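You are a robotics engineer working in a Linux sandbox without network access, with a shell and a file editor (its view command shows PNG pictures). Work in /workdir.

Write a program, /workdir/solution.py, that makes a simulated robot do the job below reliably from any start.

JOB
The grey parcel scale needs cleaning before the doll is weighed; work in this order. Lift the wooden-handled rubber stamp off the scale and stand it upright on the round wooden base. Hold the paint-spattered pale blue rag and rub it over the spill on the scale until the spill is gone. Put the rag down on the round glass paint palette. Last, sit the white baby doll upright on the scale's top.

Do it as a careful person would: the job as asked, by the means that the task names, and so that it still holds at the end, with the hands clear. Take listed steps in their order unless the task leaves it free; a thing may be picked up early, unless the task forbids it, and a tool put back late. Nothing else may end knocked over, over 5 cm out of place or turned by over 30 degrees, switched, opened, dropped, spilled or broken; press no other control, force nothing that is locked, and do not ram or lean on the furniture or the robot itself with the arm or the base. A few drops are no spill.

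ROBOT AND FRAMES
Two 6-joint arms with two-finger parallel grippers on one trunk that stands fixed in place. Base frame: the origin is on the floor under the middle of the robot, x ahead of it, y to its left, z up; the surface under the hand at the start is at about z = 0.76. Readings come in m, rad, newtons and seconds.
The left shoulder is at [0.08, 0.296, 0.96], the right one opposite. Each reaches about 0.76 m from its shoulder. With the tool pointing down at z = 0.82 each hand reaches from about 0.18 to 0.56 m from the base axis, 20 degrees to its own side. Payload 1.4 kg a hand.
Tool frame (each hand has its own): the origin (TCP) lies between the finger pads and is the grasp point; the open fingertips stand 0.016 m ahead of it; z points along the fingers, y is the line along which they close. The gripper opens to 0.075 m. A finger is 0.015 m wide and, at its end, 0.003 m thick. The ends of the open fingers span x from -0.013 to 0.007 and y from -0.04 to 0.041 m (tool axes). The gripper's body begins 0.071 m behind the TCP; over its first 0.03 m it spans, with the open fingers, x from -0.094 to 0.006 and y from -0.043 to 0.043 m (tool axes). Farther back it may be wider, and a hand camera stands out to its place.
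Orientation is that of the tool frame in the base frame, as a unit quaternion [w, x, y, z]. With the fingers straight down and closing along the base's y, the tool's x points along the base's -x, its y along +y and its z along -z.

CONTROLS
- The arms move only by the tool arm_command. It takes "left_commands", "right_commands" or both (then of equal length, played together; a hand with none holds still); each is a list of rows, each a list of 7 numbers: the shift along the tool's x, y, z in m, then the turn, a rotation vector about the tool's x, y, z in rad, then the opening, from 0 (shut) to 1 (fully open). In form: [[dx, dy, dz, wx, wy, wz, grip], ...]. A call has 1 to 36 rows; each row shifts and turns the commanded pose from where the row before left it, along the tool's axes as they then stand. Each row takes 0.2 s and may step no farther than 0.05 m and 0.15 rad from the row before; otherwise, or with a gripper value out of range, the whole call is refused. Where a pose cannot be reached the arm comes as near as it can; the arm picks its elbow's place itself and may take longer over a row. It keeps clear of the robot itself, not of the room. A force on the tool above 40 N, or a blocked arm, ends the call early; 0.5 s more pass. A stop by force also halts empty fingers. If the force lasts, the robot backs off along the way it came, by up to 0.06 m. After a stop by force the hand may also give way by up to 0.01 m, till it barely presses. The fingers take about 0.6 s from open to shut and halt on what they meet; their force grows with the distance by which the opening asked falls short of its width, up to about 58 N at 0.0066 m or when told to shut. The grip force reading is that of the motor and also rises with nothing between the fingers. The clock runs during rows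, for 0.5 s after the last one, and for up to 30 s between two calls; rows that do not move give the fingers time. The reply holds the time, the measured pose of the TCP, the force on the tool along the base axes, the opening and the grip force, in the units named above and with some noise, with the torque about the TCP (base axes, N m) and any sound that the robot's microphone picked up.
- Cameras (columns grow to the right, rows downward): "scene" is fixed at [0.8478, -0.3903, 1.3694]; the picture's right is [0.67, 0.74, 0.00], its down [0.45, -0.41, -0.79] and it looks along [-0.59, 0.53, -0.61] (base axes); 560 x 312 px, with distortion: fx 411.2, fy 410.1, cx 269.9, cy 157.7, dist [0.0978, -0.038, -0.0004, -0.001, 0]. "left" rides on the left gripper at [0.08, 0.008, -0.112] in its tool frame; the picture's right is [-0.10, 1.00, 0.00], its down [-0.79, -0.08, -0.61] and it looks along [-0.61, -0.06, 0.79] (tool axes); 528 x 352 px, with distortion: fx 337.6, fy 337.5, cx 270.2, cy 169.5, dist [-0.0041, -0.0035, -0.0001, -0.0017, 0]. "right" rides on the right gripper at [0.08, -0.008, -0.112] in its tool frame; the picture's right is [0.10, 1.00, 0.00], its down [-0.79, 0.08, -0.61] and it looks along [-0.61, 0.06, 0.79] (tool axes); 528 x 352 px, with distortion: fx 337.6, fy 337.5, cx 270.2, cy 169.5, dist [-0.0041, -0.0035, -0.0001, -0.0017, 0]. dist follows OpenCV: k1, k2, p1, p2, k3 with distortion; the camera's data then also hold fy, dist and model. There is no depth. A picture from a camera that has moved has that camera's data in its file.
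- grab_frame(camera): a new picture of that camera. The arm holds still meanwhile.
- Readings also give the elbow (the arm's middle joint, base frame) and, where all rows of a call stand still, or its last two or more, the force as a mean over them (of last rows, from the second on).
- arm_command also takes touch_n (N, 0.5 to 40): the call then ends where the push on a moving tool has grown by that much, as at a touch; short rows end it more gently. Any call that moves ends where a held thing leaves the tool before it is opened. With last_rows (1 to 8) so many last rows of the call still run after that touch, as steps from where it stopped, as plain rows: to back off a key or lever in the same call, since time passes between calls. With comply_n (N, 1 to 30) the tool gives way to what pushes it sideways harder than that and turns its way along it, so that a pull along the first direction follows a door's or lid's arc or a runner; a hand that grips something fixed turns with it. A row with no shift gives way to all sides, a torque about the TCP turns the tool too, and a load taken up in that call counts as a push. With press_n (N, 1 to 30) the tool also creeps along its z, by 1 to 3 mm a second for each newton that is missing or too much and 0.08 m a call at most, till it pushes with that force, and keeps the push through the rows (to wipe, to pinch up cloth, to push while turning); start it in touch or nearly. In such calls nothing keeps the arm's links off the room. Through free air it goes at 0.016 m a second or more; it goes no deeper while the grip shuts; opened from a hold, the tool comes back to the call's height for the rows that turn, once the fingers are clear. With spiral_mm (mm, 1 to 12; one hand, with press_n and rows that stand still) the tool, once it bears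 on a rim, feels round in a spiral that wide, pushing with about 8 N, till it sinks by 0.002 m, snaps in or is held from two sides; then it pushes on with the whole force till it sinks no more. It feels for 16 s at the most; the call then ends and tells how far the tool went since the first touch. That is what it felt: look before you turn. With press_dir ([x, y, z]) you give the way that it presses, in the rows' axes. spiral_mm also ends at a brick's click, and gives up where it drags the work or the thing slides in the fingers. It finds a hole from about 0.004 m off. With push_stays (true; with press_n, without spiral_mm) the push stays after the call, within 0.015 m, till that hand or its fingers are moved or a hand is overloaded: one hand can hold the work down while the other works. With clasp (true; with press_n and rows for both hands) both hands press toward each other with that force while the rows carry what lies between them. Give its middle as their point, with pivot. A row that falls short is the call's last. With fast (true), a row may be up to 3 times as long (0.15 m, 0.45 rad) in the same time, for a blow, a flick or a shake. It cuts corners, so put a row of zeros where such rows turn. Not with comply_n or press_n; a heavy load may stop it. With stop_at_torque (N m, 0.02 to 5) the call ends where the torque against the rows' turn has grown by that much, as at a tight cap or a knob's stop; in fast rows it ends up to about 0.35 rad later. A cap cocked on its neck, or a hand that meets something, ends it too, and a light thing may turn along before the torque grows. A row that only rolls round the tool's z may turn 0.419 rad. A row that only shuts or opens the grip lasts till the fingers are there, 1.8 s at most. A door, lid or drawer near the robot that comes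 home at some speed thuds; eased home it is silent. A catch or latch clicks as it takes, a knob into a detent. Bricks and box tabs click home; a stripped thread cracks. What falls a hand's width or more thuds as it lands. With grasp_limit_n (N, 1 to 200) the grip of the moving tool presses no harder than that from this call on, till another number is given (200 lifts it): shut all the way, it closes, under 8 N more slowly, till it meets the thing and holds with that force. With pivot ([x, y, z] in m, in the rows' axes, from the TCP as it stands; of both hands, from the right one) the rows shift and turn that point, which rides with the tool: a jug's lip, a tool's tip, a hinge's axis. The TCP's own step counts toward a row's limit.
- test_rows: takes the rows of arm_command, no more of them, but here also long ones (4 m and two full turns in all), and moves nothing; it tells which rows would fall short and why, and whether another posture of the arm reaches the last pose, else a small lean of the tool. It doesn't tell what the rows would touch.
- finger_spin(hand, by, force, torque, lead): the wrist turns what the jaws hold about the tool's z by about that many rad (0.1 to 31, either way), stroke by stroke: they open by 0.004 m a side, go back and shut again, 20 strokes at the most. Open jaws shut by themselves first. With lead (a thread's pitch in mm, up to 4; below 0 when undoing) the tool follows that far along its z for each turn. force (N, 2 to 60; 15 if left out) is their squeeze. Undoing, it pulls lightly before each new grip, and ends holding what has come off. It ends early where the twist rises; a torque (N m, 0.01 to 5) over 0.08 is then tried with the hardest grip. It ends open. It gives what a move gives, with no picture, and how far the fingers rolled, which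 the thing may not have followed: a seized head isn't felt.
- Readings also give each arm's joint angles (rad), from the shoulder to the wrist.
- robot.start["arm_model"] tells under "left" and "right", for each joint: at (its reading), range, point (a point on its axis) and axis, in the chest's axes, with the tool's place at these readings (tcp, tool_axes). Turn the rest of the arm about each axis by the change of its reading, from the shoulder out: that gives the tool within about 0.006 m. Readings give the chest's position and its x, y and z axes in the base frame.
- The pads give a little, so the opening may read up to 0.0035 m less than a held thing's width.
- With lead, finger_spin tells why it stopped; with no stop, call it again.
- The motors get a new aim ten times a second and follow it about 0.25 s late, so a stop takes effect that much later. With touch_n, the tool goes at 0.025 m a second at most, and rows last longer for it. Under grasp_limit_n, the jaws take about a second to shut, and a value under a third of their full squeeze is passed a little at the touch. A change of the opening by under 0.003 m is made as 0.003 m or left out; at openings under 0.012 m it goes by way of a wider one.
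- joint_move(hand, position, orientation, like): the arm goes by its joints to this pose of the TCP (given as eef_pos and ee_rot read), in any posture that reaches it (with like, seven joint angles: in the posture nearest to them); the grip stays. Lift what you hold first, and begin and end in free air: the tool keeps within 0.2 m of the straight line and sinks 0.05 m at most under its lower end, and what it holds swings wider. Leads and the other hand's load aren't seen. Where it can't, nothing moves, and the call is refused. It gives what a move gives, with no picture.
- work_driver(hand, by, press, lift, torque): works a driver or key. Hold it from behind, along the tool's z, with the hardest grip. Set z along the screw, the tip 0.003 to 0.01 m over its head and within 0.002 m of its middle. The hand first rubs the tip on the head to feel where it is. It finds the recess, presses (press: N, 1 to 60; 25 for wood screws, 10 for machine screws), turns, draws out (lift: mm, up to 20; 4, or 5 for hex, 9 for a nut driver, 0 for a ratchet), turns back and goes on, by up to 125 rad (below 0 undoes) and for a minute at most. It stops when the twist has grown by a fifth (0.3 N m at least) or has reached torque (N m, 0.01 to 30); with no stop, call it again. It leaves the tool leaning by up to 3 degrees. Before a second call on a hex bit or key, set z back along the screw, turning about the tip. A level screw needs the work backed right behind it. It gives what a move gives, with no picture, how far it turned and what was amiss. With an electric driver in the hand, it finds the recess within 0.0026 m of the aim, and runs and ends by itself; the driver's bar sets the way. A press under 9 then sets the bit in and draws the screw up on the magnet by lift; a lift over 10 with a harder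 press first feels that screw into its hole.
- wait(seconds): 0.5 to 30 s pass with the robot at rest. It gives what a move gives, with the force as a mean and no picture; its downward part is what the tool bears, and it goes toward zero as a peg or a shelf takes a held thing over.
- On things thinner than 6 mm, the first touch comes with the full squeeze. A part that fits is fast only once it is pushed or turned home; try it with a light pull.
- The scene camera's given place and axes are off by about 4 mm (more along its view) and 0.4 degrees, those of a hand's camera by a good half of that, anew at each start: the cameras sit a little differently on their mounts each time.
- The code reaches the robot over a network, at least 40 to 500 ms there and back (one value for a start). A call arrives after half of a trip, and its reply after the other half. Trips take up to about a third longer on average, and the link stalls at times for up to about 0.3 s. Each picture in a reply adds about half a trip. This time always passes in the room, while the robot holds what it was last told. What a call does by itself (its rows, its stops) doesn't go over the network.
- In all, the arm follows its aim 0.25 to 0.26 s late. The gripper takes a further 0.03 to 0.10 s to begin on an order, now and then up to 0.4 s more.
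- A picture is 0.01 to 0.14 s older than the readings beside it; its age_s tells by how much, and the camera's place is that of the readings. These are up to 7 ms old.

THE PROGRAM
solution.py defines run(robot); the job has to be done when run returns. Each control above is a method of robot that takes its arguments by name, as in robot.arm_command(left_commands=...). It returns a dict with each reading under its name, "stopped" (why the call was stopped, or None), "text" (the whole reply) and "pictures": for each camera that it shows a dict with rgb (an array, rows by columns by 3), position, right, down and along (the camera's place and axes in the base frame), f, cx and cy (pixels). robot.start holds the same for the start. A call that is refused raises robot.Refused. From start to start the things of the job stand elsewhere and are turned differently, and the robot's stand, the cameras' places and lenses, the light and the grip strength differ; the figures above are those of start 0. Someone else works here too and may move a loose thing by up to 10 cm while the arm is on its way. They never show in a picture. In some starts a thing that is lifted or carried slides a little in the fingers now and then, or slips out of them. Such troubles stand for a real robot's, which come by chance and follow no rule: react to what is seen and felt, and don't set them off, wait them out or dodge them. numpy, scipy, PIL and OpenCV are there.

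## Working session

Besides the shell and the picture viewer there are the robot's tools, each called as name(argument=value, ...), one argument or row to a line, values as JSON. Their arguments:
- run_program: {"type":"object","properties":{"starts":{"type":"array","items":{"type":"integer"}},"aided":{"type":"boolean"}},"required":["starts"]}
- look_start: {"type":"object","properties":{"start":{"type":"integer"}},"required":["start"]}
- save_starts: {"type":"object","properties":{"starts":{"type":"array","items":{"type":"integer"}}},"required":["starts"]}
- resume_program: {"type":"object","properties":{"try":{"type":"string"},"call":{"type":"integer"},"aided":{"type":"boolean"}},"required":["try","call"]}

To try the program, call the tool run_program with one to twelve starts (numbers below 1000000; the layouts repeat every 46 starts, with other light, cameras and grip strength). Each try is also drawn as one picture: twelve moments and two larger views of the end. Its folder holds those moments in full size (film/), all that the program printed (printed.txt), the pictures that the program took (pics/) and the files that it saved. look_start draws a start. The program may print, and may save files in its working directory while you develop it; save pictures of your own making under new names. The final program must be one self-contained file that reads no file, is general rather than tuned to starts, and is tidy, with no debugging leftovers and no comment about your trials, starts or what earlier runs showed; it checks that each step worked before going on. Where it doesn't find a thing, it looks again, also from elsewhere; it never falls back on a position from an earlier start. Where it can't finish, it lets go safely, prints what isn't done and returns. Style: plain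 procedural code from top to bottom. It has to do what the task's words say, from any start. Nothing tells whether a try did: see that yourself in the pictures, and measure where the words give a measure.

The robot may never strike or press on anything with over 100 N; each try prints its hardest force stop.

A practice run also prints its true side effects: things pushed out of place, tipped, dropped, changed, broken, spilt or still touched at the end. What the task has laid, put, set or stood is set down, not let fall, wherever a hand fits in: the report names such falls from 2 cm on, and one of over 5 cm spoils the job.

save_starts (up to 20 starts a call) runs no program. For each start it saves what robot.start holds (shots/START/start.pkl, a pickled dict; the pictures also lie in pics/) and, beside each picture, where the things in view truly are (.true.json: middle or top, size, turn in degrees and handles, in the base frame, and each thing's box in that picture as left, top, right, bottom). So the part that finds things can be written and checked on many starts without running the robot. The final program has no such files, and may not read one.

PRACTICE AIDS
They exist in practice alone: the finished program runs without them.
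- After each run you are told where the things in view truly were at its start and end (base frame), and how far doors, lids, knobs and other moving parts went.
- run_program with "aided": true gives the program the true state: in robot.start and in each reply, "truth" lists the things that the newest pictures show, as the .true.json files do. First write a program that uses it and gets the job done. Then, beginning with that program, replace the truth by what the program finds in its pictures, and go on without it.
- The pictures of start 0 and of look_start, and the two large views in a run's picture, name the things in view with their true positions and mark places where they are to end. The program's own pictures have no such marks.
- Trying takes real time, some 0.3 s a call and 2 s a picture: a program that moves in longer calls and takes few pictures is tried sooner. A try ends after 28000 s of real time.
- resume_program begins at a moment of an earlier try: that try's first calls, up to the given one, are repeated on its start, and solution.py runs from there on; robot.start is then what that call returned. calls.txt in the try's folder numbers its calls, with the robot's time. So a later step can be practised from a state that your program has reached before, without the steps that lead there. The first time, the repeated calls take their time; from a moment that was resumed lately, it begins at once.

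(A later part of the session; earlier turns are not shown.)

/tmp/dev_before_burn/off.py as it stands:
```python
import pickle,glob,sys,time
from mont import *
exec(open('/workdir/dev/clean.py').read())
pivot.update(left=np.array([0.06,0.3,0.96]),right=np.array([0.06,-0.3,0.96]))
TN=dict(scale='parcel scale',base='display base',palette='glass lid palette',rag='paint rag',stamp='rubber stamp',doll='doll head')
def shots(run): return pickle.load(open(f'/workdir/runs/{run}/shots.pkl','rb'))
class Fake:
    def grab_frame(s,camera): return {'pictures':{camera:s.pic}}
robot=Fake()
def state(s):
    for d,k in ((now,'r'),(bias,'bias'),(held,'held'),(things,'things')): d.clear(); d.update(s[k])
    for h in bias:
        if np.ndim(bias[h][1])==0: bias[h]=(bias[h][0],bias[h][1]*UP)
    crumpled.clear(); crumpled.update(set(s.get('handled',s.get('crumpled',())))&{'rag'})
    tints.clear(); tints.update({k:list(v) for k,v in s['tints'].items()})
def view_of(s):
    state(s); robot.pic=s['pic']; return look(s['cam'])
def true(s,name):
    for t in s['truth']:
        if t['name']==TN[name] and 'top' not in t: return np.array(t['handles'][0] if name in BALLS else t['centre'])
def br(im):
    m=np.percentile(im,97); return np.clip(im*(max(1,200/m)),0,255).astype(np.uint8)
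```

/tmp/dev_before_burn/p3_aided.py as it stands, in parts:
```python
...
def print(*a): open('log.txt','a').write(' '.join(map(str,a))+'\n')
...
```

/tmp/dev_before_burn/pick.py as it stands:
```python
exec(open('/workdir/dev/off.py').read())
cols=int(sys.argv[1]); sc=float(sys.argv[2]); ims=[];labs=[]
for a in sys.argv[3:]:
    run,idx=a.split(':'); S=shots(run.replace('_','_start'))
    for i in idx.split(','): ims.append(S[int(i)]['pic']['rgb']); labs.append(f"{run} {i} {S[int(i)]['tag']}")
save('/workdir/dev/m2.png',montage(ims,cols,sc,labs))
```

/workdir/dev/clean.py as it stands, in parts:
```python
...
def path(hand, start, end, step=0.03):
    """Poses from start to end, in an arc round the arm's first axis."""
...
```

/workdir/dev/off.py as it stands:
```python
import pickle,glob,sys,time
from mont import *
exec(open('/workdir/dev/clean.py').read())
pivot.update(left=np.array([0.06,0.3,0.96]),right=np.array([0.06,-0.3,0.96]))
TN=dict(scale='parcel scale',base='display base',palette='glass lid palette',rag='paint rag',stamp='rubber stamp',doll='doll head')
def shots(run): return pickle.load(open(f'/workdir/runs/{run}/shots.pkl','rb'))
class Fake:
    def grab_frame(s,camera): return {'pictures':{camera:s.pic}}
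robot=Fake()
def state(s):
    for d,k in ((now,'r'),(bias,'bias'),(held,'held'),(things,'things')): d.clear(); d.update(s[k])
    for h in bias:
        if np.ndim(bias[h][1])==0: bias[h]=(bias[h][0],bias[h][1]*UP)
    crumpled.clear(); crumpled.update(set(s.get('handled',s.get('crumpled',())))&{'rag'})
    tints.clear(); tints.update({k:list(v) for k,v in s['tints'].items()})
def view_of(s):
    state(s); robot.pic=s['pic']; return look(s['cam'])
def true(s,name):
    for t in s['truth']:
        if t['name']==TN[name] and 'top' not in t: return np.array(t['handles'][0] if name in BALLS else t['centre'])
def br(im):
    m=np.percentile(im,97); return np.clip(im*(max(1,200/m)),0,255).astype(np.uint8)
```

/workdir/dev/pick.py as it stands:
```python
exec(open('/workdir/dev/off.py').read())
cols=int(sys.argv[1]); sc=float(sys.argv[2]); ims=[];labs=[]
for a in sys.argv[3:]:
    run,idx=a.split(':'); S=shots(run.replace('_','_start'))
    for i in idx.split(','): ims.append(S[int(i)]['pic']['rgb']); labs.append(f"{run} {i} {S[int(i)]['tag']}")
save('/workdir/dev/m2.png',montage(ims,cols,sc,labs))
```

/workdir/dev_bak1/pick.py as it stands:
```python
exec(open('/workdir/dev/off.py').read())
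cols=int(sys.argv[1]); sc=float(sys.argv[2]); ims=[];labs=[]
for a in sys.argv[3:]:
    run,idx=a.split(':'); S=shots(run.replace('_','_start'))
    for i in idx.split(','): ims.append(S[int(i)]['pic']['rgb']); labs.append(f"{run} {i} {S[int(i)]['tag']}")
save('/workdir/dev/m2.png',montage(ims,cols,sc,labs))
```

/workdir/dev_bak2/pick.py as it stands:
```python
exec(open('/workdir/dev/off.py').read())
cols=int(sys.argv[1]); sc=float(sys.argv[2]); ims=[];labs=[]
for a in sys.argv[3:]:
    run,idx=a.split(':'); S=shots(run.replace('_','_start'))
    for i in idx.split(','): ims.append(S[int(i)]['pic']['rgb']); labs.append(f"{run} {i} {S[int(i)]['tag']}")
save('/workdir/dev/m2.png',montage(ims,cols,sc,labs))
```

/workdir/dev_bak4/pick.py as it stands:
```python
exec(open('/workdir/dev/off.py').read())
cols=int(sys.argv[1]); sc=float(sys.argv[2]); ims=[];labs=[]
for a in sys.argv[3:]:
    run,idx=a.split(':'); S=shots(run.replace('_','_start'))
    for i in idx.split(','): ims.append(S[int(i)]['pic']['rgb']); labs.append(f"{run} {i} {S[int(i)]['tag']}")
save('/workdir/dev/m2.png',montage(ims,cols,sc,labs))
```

run_program(
  starts=[40,3016,3103,3129,3031,3082],
  aided=true,
)

```text
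start 40: the program ran to its end; ended at 267 s after 304 calls; force stops 0; side effects: none; picture: runs/045_start40/film.png
truly, at the start (base frame, m): rubber stamp middle [0.335, 0.127, 0.817], turned -160.0 degrees; display base top [0.479, -0.129, 0.771], turned -176.0 degrees; paint rag middle [0.253, 0.358, 0.761], its own corners [[0.143, 0.451, 0.761], [0.158, 0.254, 0.761], [0.356, 0.268, 0.761], [0.341, 0.465, 0.761]], 100% lying open; glass lid palette middle [0.501, 0.32, 0.768], turned 174.0 degrees; baby doll middle [0.33, -0.08, 0.795], turned -141.0 degrees; parcel scale pan top [0.298, 0.12, 0.778], turned -90.0 degrees; doll head middle [0.331, -0.082, 0.86], turned to -0.0 degrees (shut 0.0, open 90.0); doll left arm middle [0.368, -0.072, 0.805], turned to -0.0 degrees (shut 0.0, open 60.0); parcel scale tare button middle [0.194, 0.065, 0.779], slid to -0.0 (shut 0.0, open 0.002); doll right arm middle [0.315, -0.116, 0.805], turned to -0.0 degrees (shut 0.0, open 60.0); parcel scale middle [0.28, 0.12, 0.769], turned -90.0 degrees; doll left leg middle [0.369, -0.088, 0.771], turned to -0.0 degrees (shut 0.0, open 80.0); doll right leg middle [0.33, -0.12, 0.771], turned to -0.0 degrees (shut 0.0, open 80.0); display base middle [0.479, -0.129, 0.766], turned -176.0 degrees; moss bag middle [0.529, 0.09, 0.77]; silicone finger cap middle [0.448, 0.507, 0.767], turned 161.0 degrees
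truly, at the end (base frame, m): rubber stamp middle [0.486, -0.125, 0.811], turned 167.0 degrees; display base top [0.479, -0.129, 0.771], turned -176.0 degrees; paint rag middle [0.501, 0.325, 0.785], its own corners [[0.507, 0.351, 0.777], [0.434, 0.316, 0.771], [0.48, 0.34, 0.776], [0.557, 0.381, 0.769]], 25% lying open; glass lid palette middle [0.501, 0.32, 0.768], turned 174.0 degrees; baby doll middle [0.3, 0.122, 0.813], turned -120.0 degrees; silicone finger cap middle [0.448, 0.507, 0.767], turned 161.0 degrees; doll head middle [0.301, 0.121, 0.878], turned to -0.0 degrees (shut 0.0, open 90.0); doll left arm middle [0.333, 0.143, 0.823], turned to -0.0 degrees (shut 0.0, open 60.0); silicone finger cap middle [0.5, 0.523, 0.767], turned -137.0 degrees; doll left leg middle [0.339, 0.129, 0.789], turned to 0.0 degrees (shut 0.0, open 80.0); parcel scale middle [0.28, 0.12, 0.769], turned -90.0 degrees; doll right arm middle [0.298, 0.083, 0.823], turned to -0.0 degrees (shut 0.0, open 60.0); doll right leg middle [0.313, 0.085, 0.789], turned to 0.0 degrees (shut 0.0, open 80.0); silicone finger cap middle [0.53, 0.601, 0.767], turned -161.0 degrees; parcel scale tare button middle [0.194, 0.065, 0.779], slid to -0.0 (shut 0.0, open 0.002)
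truly, parts that move: doll head turns from 0 (shut) to 90 (open) degrees: -0 at the start, -0 to -0 on the way, -0 at the end; doll left arm turns from 0 (shut) to 60 (open) degrees: -0 at the start, -0 to -0 on the way, -0 at the end; parcel scale tare button slides from 0 (shut) to 2 (open) mm: -0 at the start, -0 to -0 on the way, -0 at the end; doll right arm turns from 0 (shut) to 60 (open) degrees: -0 at the start, -0 to -0 on the way, -0 at the end; doll left leg turns from 0 (shut) to 80 (open) degrees: -0 at the start, -0 to -0 on the way, 0 at the end; doll right leg turns from 0 (shut) to 80 (open) degrees: -0 at the start, -0 to -0 on the way, 0 at the end; glue gun trigger turns from 0 (shut) to 17 (open) degrees: -0 at the start, -0 to -0 on the way, -0 at the end; glue gun switch slides from 0 (shut) to 8 (open) mm: 8 at the start, 8 to 8 on the way, 8 at the end
Done: find the things
Done: stand the stamp on the wooden base
Done: wipe the spill off the scale
Done: put the rag on the palette
Done: sit the doll on the scale

start 3016: the program ran to its end; ended at 284 s after 311 calls; force stops 0; side effects: none; picture: runs/045_start3016/film.png
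truly, at the start (base frame, m): rubber stamp middle [0.34, 0.063, 0.817], turned 133.0 degrees; display base top [0.549, -0.19, 0.771], turned -13.0 degrees; paint rag middle [0.253, 0.308, 0.761], its own corners [[0.143, 0.401, 0.761], [0.158, 0.204, 0.761], [0.356, 0.218, 0.761], [0.341, 0.415, 0.761]], 100% lying open; glass lid palette middle [0.468, 0.335, 0.768], turned -86.0 degrees; baby doll middle [0.272, -0.107, 0.795], turned 147.0 degrees; parcel scale pan top [0.298, 0.07, 0.778], turned -90.0 degrees; doll head middle [0.271, -0.109, 0.86], turned to 0.0 degrees (shut 0.0, open 90.0); doll right arm middle [0.233, -0.103, 0.805], turned to -0.0 degrees (shut 0.0, open 60.0); doll left arm middle [0.291, -0.141, 0.805], turned to -0.0 degrees (shut 0.0, open 60.0); doll right leg middle [0.234, -0.119, 0.771], turned to 0.0 degrees (shut 0.0, open 80.0); doll left leg middle [0.276, -0.147, 0.771], turned to -0.0 degrees (shut 0.0, open 80.0); parcel scale middle [0.28, 0.07, 0.769], turned -90.0 degrees; silicone finger cap middle [0.448, 0.457, 0.767], turned 161.0 degrees; moss bag middle [0.529, 0.04, 0.77]; silicone finger cap middle [0.5, 0.473, 0.767], turned -137.0 degrees; display base middle [0.549, -0.19, 0.766], turned -13.0 degrees
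truly, at the end (base frame, m): rubber stamp middle [0.546, -0.195, 0.811], turned 92.0 degrees; display base top [0.549, -0.19, 0.771], turned -13.0 degrees; paint rag middle [0.471, 0.36, 0.784], its own corners [[0.435, 0.357, 0.775], [0.438, 0.317, 0.783], [0.557, 0.389, 0.768], [0.54, 0.402, 0.763]], 27% lying open; glass lid palette middle [0.468, 0.335, 0.768], turned -86.0 degrees; baby doll middle [0.301, 0.077, 0.813], turned 165.0 degrees; parcel scale pan top [0.298, 0.07, 0.778], turned -90.0 degrees; silicone finger cap middle [0.448, 0.457, 0.767], turned 161.0 degrees; silicone finger cap middle [0.5, 0.473, 0.767], turned -137.0 degrees; silicone finger cap middle [0.53, 0.551, 0.767], turned -161.0 degrees; doll head middle [0.3, 0.075, 0.878], turned to -1.7 degrees (shut 0.0, open 90.0); doll right arm middle [0.262, 0.068, 0.823], turned to -0.0 degrees (shut 0.0, open 60.0); glue gun trigger middle [0.563, 0.599, 0.777], turned to -0.0 degrees (shut 0.0, open 17.0); glue gun switch middle [0.573, 0.644, 0.795], slid to 0.008 (shut 0.0, open 0.008); hot glue gun middle [0.579, 0.592, 0.777], turned -30.0 degrees; parcel scale middle [0.28, 0.07, 0.769], turned -90.0 degrees; doll left arm middle [0.329, 0.05, 0.823], turned to -0.0 degrees (shut 0.0, open 60.0)
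truly, parts that move: doll head turns from 0 (shut) to 90 (open) degrees: 0 at the start, -1.7 to 0.3 on the way, -1.7 at the end; doll right arm turns from 0 (shut) to 60 (open) degrees: -0 at the start, -0 to -0 on the way, -0 at the end; doll left arm turns from 0 (shut) to 60 (open) degrees: -0 at the start, -0 to -0 on the way, -0 at the end; doll right leg turns from 0 (shut) to 80 (open) degrees: 0 at the start, 0 to 0 on the way, 0 at the end; doll left leg turns from 0 (shut) to 80 (open) degrees: -0 at the start, -0 to -0 on the way, 0 at the end; glue gun trigger turns from 0 (shut) to 17 (open) degrees: -0 at the start, -0 to -0 on the way, -0 at the end; parcel scale tare button slides from 0 (shut) to 2 (open) mm: -0 at the start, -0 to -0 on the way, -0 at the end; glue gun switch slides from 0 (shut) to 8 (open) mm: 8 at the start, 8 to 8 on the way, 8 at the end
Done: find the things
Done: stand the stamp on the wooden base
Done: wipe the spill off the scale
Done: put the rag on the palette
Done: sit the doll on the scale

start 3103: the program ran to its end; ended at 298 s after 196 calls; force stops 0; side effects: none; picture: runs/045_start3103/film.png
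truly, at the start (base frame, m): rubber stamp middle [0.357, 0.073, 0.817], turned 74.0 degrees; display base top [0.516, -0.143, 0.771], turned -122.0 degrees; paint rag middle [0.253, 0.308, 0.761], its own corners [[0.143, 0.401, 0.761], [0.158, 0.204, 0.761], [0.356, 0.218, 0.761], [0.341, 0.415, 0.761]], 100% lying open; glass lid palette middle [0.484, 0.292, 0.768], turned 75.0 degrees; baby doll middle [0.228, -0.196, 0.795], turned 173.0 degrees; parcel scale pan top [0.298, 0.07, 0.778], turned -90.0 degrees; doll head middle [0.228, -0.198, 0.86], turned to -0.0 degrees (shut 0.0, open 90.0); parcel scale tare button middle [0.194, 0.015, 0.779], slid to -0.0 (shut 0.0, open 0.002); parcel scale middle [0.28, 0.07, 0.769], turned -90.0 degrees; doll left arm middle [0.26, -0.218, 0.805], turned to -0.0 degrees (shut 0.0, open 60.0); doll left leg middle [0.25, -0.23, 0.771], turned to -0.0 degrees (shut 0.0, open 80.0); doll right leg middle [0.199, -0.224, 0.771], turned to -0.0 degrees (shut 0.0, open 80.0); silicone finger cap middle [0.448, 0.458, 0.767], turned 161.0 degrees; silicone finger cap middle [0.5, 0.473, 0.767], turned -137.0 degrees; display base middle [0.516, -0.143, 0.766], turned -122.0 degrees; moss bag middle [0.529, 0.04, 0.77]
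truly, at the end (base frame, m): rubber stamp middle [0.513, -0.145, 0.811], turned 42.0 degrees; display base top [0.516, -0.143, 0.771], turned -122.0 degrees; paint rag middle [0.476, 0.323, 0.786], its own corners [[0.434, 0.307, 0.779], [0.44, 0.299, 0.776], [0.547, 0.31, 0.771], [0.529, 0.314, 0.774]], 26% lying open; glass lid palette middle [0.484, 0.292, 0.768], turned 75.0 degrees; baby doll middle [0.3, 0.07, 0.813], turned -158.0 degrees; silicone finger cap middle [0.448, 0.458, 0.767], turned 161.0 degrees; silicone finger cap middle [0.5, 0.473, 0.767], turned -137.0 degrees; doll head middle [0.301, 0.068, 0.878], turned to -0.0 degrees (shut 0.0, open 90.0); silicone finger cap middle [0.53, 0.551, 0.767], turned -161.0 degrees; doll left arm middle [0.339, 0.066, 0.823], turned to -0.0 degrees (shut 0.0, open 60.0); parcel scale middle [0.28, 0.07, 0.769], turned -90.0 degrees; doll right arm middle [0.274, 0.04, 0.823], turned to -0.0 degrees (shut 0.0, open 60.0); glue gun trigger middle [0.563, 0.6, 0.777], turned to -0.0 degrees (shut 0.0, open 17.0); doll left leg middle [0.335, 0.051, 0.789], turned to 0.0 degrees (shut 0.0, open 80.0); doll right leg middle [0.288, 0.032, 0.789], turned to 0.0 degrees (shut 0.0, open 80.0); yarn end middle [0.612, 0.49, 0.761], its own corners [[0.602, 0.508, 0.761], [0.616, 0.469, 0.761], [0.619, 0.47, 0.761], [0.613, 0.497, 0.761]], 100% lying open
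truly, parts that move: doll head turns from 0 (shut) to 90 (open) degrees: -0 at the start, -0 to -0 on the way, -0 at the end; parcel scale tare button slides from 0 (shut) to 2 (open) mm: -0 at the start, -0 to -0 on the way, -0 at the end; doll left arm turns from 0 (shut) to 60 (open) degrees: -0 at the start, -0 to -0 on the way, -0 at the end; doll left leg turns from 0 (shut) to 80 (open) degrees: -0 at the start, -0 to -0 on the way, 0 at the end; doll right leg turns from 0 (shut) to 80 (open) degrees: -0 at the start, -0 to -0 on the way, 0 at the end; glue gun trigger turns from 0 (shut) to 17 (open) degrees: -0 at the start, -0 to -0 on the way, -0 at the end; doll right arm turns from 0 (shut) to 60 (open) degrees: -0 at the start, -0 to -0 on the way, -0 at the end
Done: find the things
Done: stand the stamp on the wooden base
Done: wipe the spill off the scale
Done: put the rag on the palette
Done: sit the doll on the scale

start 3129: the program ran to its end; ended at 229 s after 208 calls; force stops 0; side effects: none; picture: runs/045_start3129/film.png
truly, at the start (base frame, m): rubber stamp middle [0.347, 0.186, 0.817], turned -154.0 degrees; display base top [0.509, -0.013, 0.771], turned 155.0 degrees; paint rag middle [0.253, 0.408, 0.761], its own corners [[0.143, 0.501, 0.761], [0.158, 0.304, 0.761], [0.356, 0.318, 0.761], [0.341, 0.515, 0.761]], 100% lying open; glass lid palette middle [0.486, 0.399, 0.768], turned 28.0 degrees; baby doll middle [0.287, -0.097, 0.795], turned 143.0 degrees; parcel scale pan top [0.298, 0.17, 0.778], turned -90.0 degrees; doll head middle [0.286, -0.099, 0.86], turned to 0.0 degrees (shut 0.0, open 90.0); doll right arm middle [0.248, -0.091, 0.805], turned to -0.0 degrees (shut 0.0, open 60.0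); doll left arm middle [0.304, -0.133, 0.805], turned to -0.0 degrees (shut 0.0, open 60.0); parcel scale tare button middle [0.194, 0.115, 0.779], slid to -0.0 (shut 0.0, open 0.002); doll right leg middle [0.248, -0.106, 0.771], turned to 0.0 degrees (shut 0.0, open 80.0); parcel scale middle [0.28, 0.17, 0.769], turned -90.0 degrees; doll left leg middle [0.289, -0.137, 0.771], turned to 0.0 degrees (shut 0.0, open 80.0); display base middle [0.509, -0.013, 0.766], turned 155.0 degrees; silicone finger cap middle [0.448, 0.558, 0.767], turned 161.0 degrees; moss bag middle [0.529, 0.14, 0.77]
truly, at the end (base frame, m): rubber stamp middle [0.511, -0.015, 0.811], turned 179.0 degrees; display base top [0.509, -0.013, 0.771], turned 155.0 degrees; paint rag middle [0.484, 0.396, 0.787], its own corners [[0.521, 0.381, 0.775], [0.438, 0.392, 0.774], [0.452, 0.406, 0.782], [0.549, 0.442, 0.769]], 25% lying open; glass lid palette middle [0.486, 0.399, 0.768], turned 28.0 degrees; baby doll middle [0.305, 0.179, 0.813], turned 165.0 degrees; parcel scale pan top [0.298, 0.17, 0.778], turned -90.0 degrees; doll head middle [0.305, 0.177, 0.878], turned to -0.1 degrees (shut 0.0, open 90.0); doll right arm middle [0.267, 0.17, 0.823], turned to -0.0 degrees (shut 0.0, open 60.0); silicone finger cap middle [0.448, 0.558, 0.767], turned 161.0 degrees; doll left arm middle [0.334, 0.152, 0.823], turned to -0.0 degrees (shut 0.0, open 60.0); parcel scale middle [0.28, 0.17, 0.769], turned -90.0 degrees; doll left leg middle [0.322, 0.142, 0.789], turned to 0.0 degrees (shut 0.0, open 80.0); silicone finger cap middle [0.5, 0.573, 0.767], turned -137.0 degrees; parcel scale tare button middle [0.194, 0.115, 0.779], slid to -0.0 (shut 0.0, open 0.002); silicone finger cap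 middle [0.53, 0.651, 0.767], turned -161.0 degrees
truly, parts that move: doll head turns from 0 (shut) to 90 (open) degrees: 0 at the start, -0.1 to 0 on the way, -0.1 at the end; doll right arm turns from 0 (shut) to 60 (open) degrees: -0 at the start, -0 to -0 on the way, -0 at the end; doll left arm turns from 0 (shut) to 60 (open) degrees: -0 at the start, -0 to -0 on the way, -0 at the end; parcel scale tare button slides from 0 (shut) to 2 (open) mm: -0 at the start, -0 to -0 on the way, -0 at the end; doll right leg turns from 0 (shut) to 80 (open) degrees: 0 at the start, 0 to 0 on the way, -0 at the end; doll left leg turns from 0 (shut) to 80 (open) degrees: 0 at the start, 0 to 0 on the way, 0 at the end; glue gun trigger turns from 0 (shut) to 17 (open) degrees: -0 at the start, -0 to -0 on the way, -0 at the end; glue gun stand turns from 70 (shut) to 0 (open) degrees: 0 at the start, 0 to 0 on the way, 0 at the end
Done: find the things
Done: stand the stamp on the wooden base
Done: wipe the spill off the scale
Done: put the rag on the palette
Done: sit the doll on the scale

start 3031: the program ran to its end; ended at 311 s after 183 calls; force stops 0; side effects: none; picture: runs/045_start3031/film.png
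truly, at the start (base frame, m): rubber stamp middle [0.41, 0.104, 0.817], turned 82.0 degrees; display base top [0.461, -0.085, 0.771], turned -15.0 degrees; paint rag middle [0.303, 0.358, 0.761], its own corners [[0.193, 0.451, 0.761], [0.208, 0.254, 0.761], [0.406, 0.268, 0.761], [0.391, 0.465, 0.761]], 100% lying open; glass lid palette middle [0.524, 0.335, 0.768], turned 64.0 degrees; baby doll middle [0.247, -0.066, 0.795], turned -172.0 degrees; parcel scale pan top [0.348, 0.12, 0.778], turned -90.0 degrees; doll head middle [0.247, -0.068, 0.86], turned to -0.0 degrees (shut 0.0, open 90.0); doll left arm middle [0.284, -0.08, 0.805], turned to -0.0 degrees (shut 0.0, open 60.0); doll left leg middle [0.276, -0.094, 0.771], turned to -0.0 degrees (shut 0.0, open 80.0); parcel scale tare button middle [0.244, 0.065, 0.779], slid to -0.0 (shut 0.0, open 0.002); parcel scale middle [0.33, 0.12, 0.769], turned -90.0 degrees; display base middle [0.461, -0.085, 0.766], turned -15.0 degrees; moss bag middle [0.579, 0.09, 0.77]; silicone finger cap middle [0.498, 0.507, 0.767], turned 161.0 degrees
truly, at the end (base frame, m): rubber stamp middle [0.455, -0.087, 0.811], turned 61.0 degrees; display base top [0.461, -0.085, 0.771], turned -15.0 degrees; paint rag middle [0.53, 0.354, 0.788], its own corners [[0.518, 0.365, 0.775], [0.489, 0.337, 0.775], [0.576, 0.333, 0.773], [0.598, 0.374, 0.768]], 24% lying open; glass lid palette middle [0.524, 0.335, 0.768], turned 64.0 degrees; baby doll middle [0.35, 0.12, 0.813], turned -170.0 degrees; parcel scale pan top [0.348, 0.12, 0.778], turned -90.0 degrees; silicone finger cap middle [0.498, 0.507, 0.767], turned 161.0 degrees; doll head middle [0.35, 0.118, 0.878], turned to 2.0 degrees (shut 0.0, open 90.0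); silicone finger cap middle [0.55, 0.523, 0.767], turned -137.0 degrees; parcel scale middle [0.33, 0.12, 0.769], turned -90.0 degrees; doll left arm middle [0.387, 0.108, 0.823], turned to -0.0 degrees (shut 0.0, open 60.0); doll left leg middle [0.381, 0.094, 0.789], turned to 0.0 degrees (shut 0.0, open 80.0); parcel scale tare button middle [0.244, 0.065, 0.779], slid to -0.0 (shut 0.0, open 0.002); silicone finger cap middle [0.58, 0.601, 0.767], turned -161.0 degrees
truly, parts that move: doll head turns from 0 (shut) to 90 (open) degrees: -0 at the start, -0 to 2 on the way, 2 at the end; doll left arm turns from 0 (shut) to 60 (open) degrees: -0 at the start, -0 to -0 on the way, -0 at the end; doll left leg turns from 0 (shut) to 80 (open) degrees: -0 at the start, -0 to -0 on the way, 0 at the end; parcel scale tare button slides from 0 (shut) to 2 (open) mm: -0 at the start, -0 to -0 on the way, -0 at the end; doll right arm turns from 0 (shut) to 60 (open) degrees: -0 at the start, -0 to -0 on the way, -0 at the end; doll right leg turns from 0 (shut) to 80 (open) degrees: -0 at the start, -0 to -0 on the way, 0 at the end; glue gun trigger turns from 0 (shut) to 17 (open) degrees: -0 at the start, -0 to -0 on the way, -0 at the end
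Done: find the things
Done: stand the stamp on the wooden base
Done: wipe the spill off the scale
Done: put the rag on the palette
Done: sit the doll on the scale

start 3082: the program ran to its end; ended at 253 s after 239 calls; force stops 0; side effects: none; picture: runs/045_start3082/film.png
truly, at the start (base frame, m): rubber stamp middle [0.349, 0.114, 0.817], turned -11.0 degrees; display base top [0.501, -0.034, 0.771], turned 106.0 degrees; paint rag middle [0.253, 0.358, 0.761], its own corners [[0.143, 0.451, 0.761], [0.158, 0.254, 0.761], [0.356, 0.268, 0.761], [0.341, 0.465, 0.761]], 100% lying open; glass lid palette middle [0.493, 0.36, 0.768], turned -159.0 degrees; baby doll middle [0.23, -0.223, 0.795], turned -106.0 degrees; parcel scale pan top [0.298, 0.12, 0.778], turned -90.0 degrees; parcel scale middle [0.28, 0.12, 0.769], turned -90.0 degrees; doll left arm middle [0.257, -0.195, 0.805], turned to -0.0 degrees (shut 0.0, open 60.0); doll head middle [0.232, -0.224, 0.86], turned to -0.0 degrees (shut 0.0, open 90.0); doll left leg middle [0.267, -0.207, 0.771], turned to -0.0 degrees (shut 0.0, open 80.0); display base middle [0.501, -0.034, 0.766], turned 106.0 degrees; moss bag middle [0.529, 0.09, 0.77]; silicone finger cap middle [0.448, 0.507, 0.767], turned 161.0 degrees; silicone finger cap middle [0.5, 0.523, 0.767], turned -137.0 degrees; silicone finger cap middle [0.53, 0.601, 0.767], turned -161.0 degrees; yarn hair strip middle [0.653, 0.436, 0.761], its own corners [[0.642, 0.492, 0.761], [0.62, 0.407, 0.761], [0.685, 0.41, 0.761], [0.69, 0.467, 0.761]], 100% lying open
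truly, at the end (base frame, m): rubber stamp middle [0.498, -0.034, 0.811], turned -35.0 degrees; display base top [0.501, -0.034, 0.771], turned 106.0 degrees; paint rag middle [0.491, 0.362, 0.786], its own corners [[0.503, 0.399, 0.776], [0.493, 0.323, 0.781], [0.458, 0.341, 0.775], [0.545, 0.435, 0.769]], 27% lying open; glass lid palette middle [0.493, 0.36, 0.768], turned -159.0 degrees; baby doll middle [0.298, 0.115, 0.813], turned -85.0 degrees; parcel scale pan top [0.298, 0.12, 0.778], turned -90.0 degrees; silicone finger cap middle [0.448, 0.507, 0.767], turned 161.0 degrees; doll left arm middle [0.313, 0.151, 0.823], turned to -0.0 degrees (shut 0.0, open 60.0); doll head middle [0.3, 0.115, 0.878], turned to -0.0 degrees (shut 0.0, open 90.0); silicone finger cap middle [0.5, 0.523, 0.767], turned -137.0 degrees; doll left leg middle [0.326, 0.143, 0.789], turned to 0.0 degrees (shut 0.0, open 80.0); parcel scale middle [0.28, 0.12, 0.769], turned -90.0 degrees; silicone finger cap middle [0.53, 0.601, 0.767], turned -161.0 degrees; doll right leg middle [0.331, 0.092, 0.789], turned to 0.0 degrees (shut 0.0, open 80.0); glue gun trigger middle [0.563, 0.649, 0.777], turned to -0.0 degrees (shut 0.0, open 17.0)
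truly, parts that move: doll left arm turns from 0 (shut) to 60 (open) degrees: -0 at the start, -0 to -0 on the way, -0 at the end; doll head turns from 0 (shut) to 90 (open) degrees: -0 at the start, -0 to -0 on the way, -0 at the end; doll left leg turns from 0 (shut) to 80 (open) degrees: -0 at the start, -0 to -0 on the way, 0 at the end; glue gun trigger turns from 0 (shut) to 17 (open) degrees: -0 at the start, -0 to -0 on the way, -0 at the end; parcel scale tare button slides from 0 (shut) to 2 (open) mm: -0 at the start, -0 to -0 on the way, -0 at the end; doll right arm turns from 0 (shut) to 60 (open) degrees: -0 at the start, -0 to -0 on the way, -0 at the end; doll right leg turns from 0 (shut) to 80 (open) degrees: -0 at the start, -0 to -0 on the way, 0 at the end
Done: find the things
Done: stand the stamp on the wooden base
Done: wipe the spill off the scale
Done: put the rag on the palette
Done: sit the doll on the scale
```

```bash
cd /workdir; for d in runs/045_*; do echo "== $d  brackets $(grep -c BRACKET $d/log.txt) rubs $(grep -c '> rub' $d/log.txt)"; grep -E "MISS|STOP|SOUND|grasp False|MOVED" $d/log.txt | grep -v "MISS.*scene" | cut -c1-150; grep -E "spot doll" $d/log.txt | awk '{printf "%s ", $0}' | grep -oE "r \[[0-9.]+\]" | tr '\n' ' '; echo; done; cat dev/v_end.py; cd dev; python v_end.py 045
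```

```text
== runs/045_start3016  brackets 25 rubs 1
  59.0   MOVED rubber stamp [0.34  0.063 0.817] -> [0.344 0.06  0.817] 133.0 0
 115.7  MOVED paint rag [0.253 0.308 0.761] -> [0.249 0.307 0.765] None None
 208.2  MOVED paint rag [0.473 0.351 0.785] -> [0.47  0.361 0.784] None None
r [1.0] r [0.67] r [0.66] r [0.65] r [0.61] r [0.76] r [0.79] r [0.8] r [0.74] 
== runs/045_start3031  brackets 0 rubs 1
 133.2  MOVED paint rag [0.303 0.358 0.761] -> [0.304 0.356 0.766] None None
 228.8  MOVED paint rag [0.53  0.345 0.79 ] -> [0.53  0.354 0.787] None None
r [0.92] r [0.7] r [0.73] r [0.78] r [0.65] r [0.59] r [0.56] r [0.56] r [0.58] r [0.77] 
== runs/045_start3082  brackets 8 rubs 1
  88.9   MISS rag #19 left  r [0] other 0.15 shift None err None 0.2s
  90.7   MISS rag #20 left  r [0] other 0.4 shift None err None 0.2s
  92.7   MISS rag #21 left  r [0] other 0.04 shift None err None 0.2s
 110.3  MOVED paint rag [0.253 0.358 0.761] -> [0.255 0.355 0.767] None None
r [0.57] r [0.75] r [0.76] r [0.73] r [0.65] r [0.68] r [0.86] r [0.9] r [0.89] r [0.78] 
== runs/045_start3103  brackets 7 rubs 1
 130.7  MOVED paint rag [0.253 0.308 0.761] -> [0.248 0.308 0.765] None None
 224.2  MOVED paint rag [0.477 0.311 0.787] -> [0.476 0.324 0.786] None None
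r [1.01] r [0.66] r [0.68] r [0.76] r [0.71] r [0.86] r [0.87] r [0.81] 
== runs/045_start3129  brackets 5 rubs 1
  92.1  MOVED paint rag [0.253 0.408 0.761] -> [0.256 0.408 0.767] None None
r [0.96] r [0.78] r [0.79] r [0.82] r [0.56] r [0.65] r [0.65] r [0.72] r [0.82] r [0.75] 
== runs/045_start40  brackets 22 rubs 1
 112.8  MOVED paint rag [0.253 0.358 0.761] -> [0.254 0.355 0.768] None None
 198.0  MOVED paint rag [0.494 0.33  0.785] -> [0.503 0.325 0.785] None None
r [0.95] r [0.72] r [0.69] r [0.64] r [0.72] r [0.86] r [0.78] r [0.69] 
exec(open('/workdir/dev/off.py').read())
import os
ims=[];labs=[];ims2=[]
for run in sorted(glob.glob('/workdir/runs/'+sys.argv[1]+'*')):
    S=shots(os.path.basename(run))
    for tag,name,half,out in (('lies_on_palette','palette',0.13,ims),('inspect_scale/find','scale',0.13,ims2)):
        L=[s for s in S if s['tag'].endswith(tag)]
        if not L: out.append(np.zeros((201,201,3),np.uint8)); continue
        s=L[-1]; v=view_of(s); px=project(v,grid(at_height(things[name],0.778),half,half/100))
        out.append(br(sample(s['pic']['rgb'],px))[::-1,::-1].copy())
    labs.append(run.split('start')[1])
n=len(ims); k=min(n,6); A=[];B=[]
for i in range(0,n,k):
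    pad=[np.zeros_like(ims[0])]*(k-len(ims[i:i+k])); A+=ims[i:i+k]+pad+ims2[i:i+k]+pad; B+=(labs[i:i+k]+['']*len(pad))*2
save('/workdir/dev/m2.png',montage(A,k,1.0,B))
```

View /workdir/dev/m2.png

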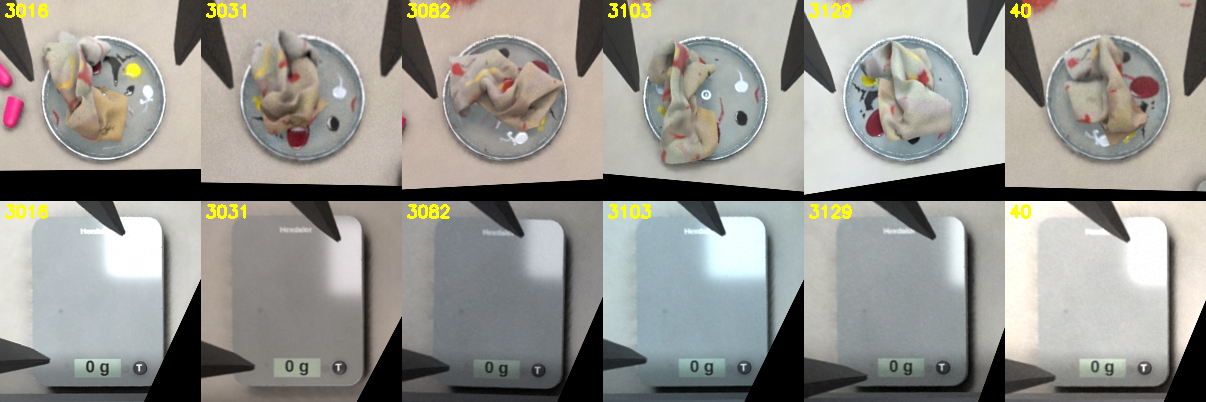

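```bash
cd /workdir; grep -n "rag" runs/045_start3082/log.txt | head -16 | cut -c1-170; cd dev; python pick.py 3 1.0 045_3082:0,19,20,21,22,23
```

```text
5:   6.4 MISS rag #0 scene  r [0] other 0.28 shift None err None 0.4s
66:  86.3 > take_rag left
67:  86.3  > find rag left
68:  88.9   MISS rag #19 left  r [0] other 0.15 shift None err None 0.2s
69:  90.7   MISS rag #20 left  r [0] other 0.4 shift None err None 0.2s
70:  92.7   MISS rag #21 left  r [0] other 0.04 shift None err None 0.2s
71:  95.3   spot rag #22 left [0.258, 0.355, 0.762, 0.117] r [0.48] other None shift None err [ 5 -3  1] 0.2s
72:  97.2   spot rag #23 left [0.256, 0.359, 0.763, 0.085] r [0.4] other 0.31 shift [-2  3  1] err [3 1 2] 0.3s
74: 101.3  spot rag #24 left [0.25, 0.358, 0.763, 0.02] r [0.48] other 0.27 shift [-7 -1  1] err [-3  0  2] 0.3s
75: 103.0  > has_moved rag
77: 103.0   MISS rag #25 scene  r [0] other 0.11 shift None err None 0.2s
83: 110.3  MOVED paint rag [0.253 0.358 0.761] -> [0.255 0.355 0.767] None None
84: 118.6 < take_rag True tcp [0.25, 0.356, 0.945] op 0.0026 5.9 Fz -2.1
92: 129.6  > look_past_rag left scale
94: 132.6  < look_past_rag True tcp [0.222, 0.275, 0.974] op 0.0026 6.2 Fz -2.8
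108: 181.1 > lay_rag left
```

View /workdir/dev/m2.png

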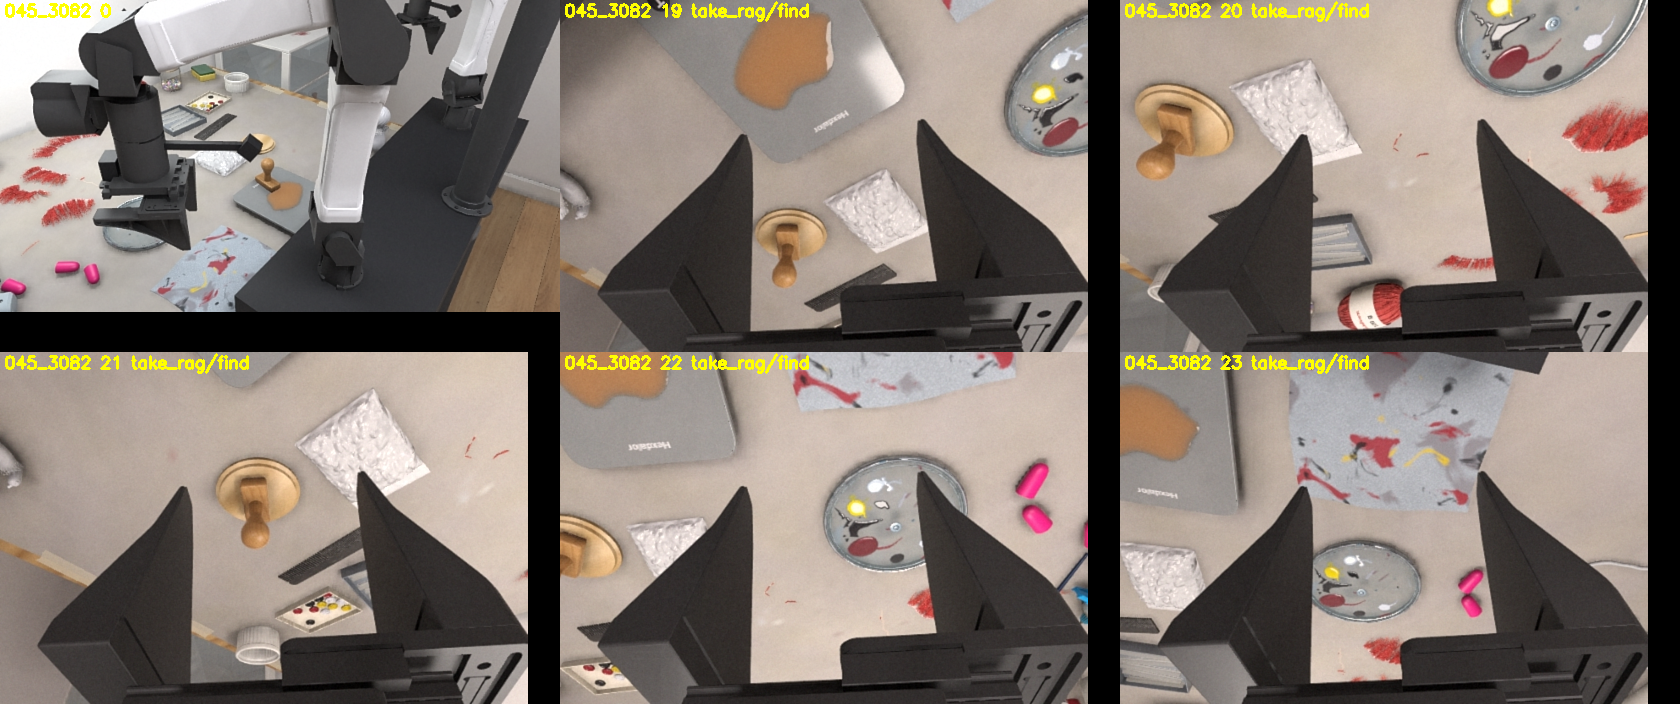

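```bash
cd /workdir; for s in 32 33 34 35 36; do echo "== $s"; python - <<E
import glob,os,json
fs=sorted(glob.glob('runs/034_start$s/pics/*.png'))
print(' '.join(os.path.basename(f)[:5].replace('_','') for f in fs[3:]))
E
grep -c wait runs/034_start$s/calls.txt; done
```

```text
== 32
004s 007l 010l 013l 017r 021r 023r 026r 032r 035r 041r 043r 045r 053r 054s 058s 083r 087l 089l 092l 094l 098l 103l 105s 122r 124r 129l 134s 153r 155r 160l 165s 183r 185r 188l 193s 199l 203r 206r 210r 213r 216r 219r 222r 228r 229s 233s 254r
0
== 33
004s 007l 009l 013r 017r 019r 022r 024r 032r 034r 038r 044r 051r 052s 056s 076r 081l 085l 088s 104r 107r 112l 117s 136r 140r 143l 148s 154l 158r 161r 165r 168r 170r 173r 178r 184r 185s 189s 205r
0
== 34
004s 008l 011l 015r 018r 021r 024r 028r 031r 033r 041r 042s 046s 070r 075l 080l 082s 098r 101r 106l 112s 134r 137r 142l 147s 163r 166r 169l 174s 180l 184r 187r 191r 194r 198r 201r 207r 208s 212s 224r
0
== 35
004s 007l 010l 014r 016r 019r 021r 023r 032r 035r 038r 046r 047s 051s 076r 081l 085l 088s 107r 109r 114l 120s 137r 139r 144l 149s 164r 166r 169l 174s 180l 184r 186r 190r 192r 196r 202r 208r 209s 213s 233r
0
== 36
004s 008l 010l 015r 018r 021r 024r 026r 036r 039r 041r 047r 055r 056s 060s 085r 090l 095l 097s 114r 116r 121l 127s 144r 146r 149l 155s 162l 166r 169r 173r 176r 178r 181r 187r 188s 192s 208r
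0
```

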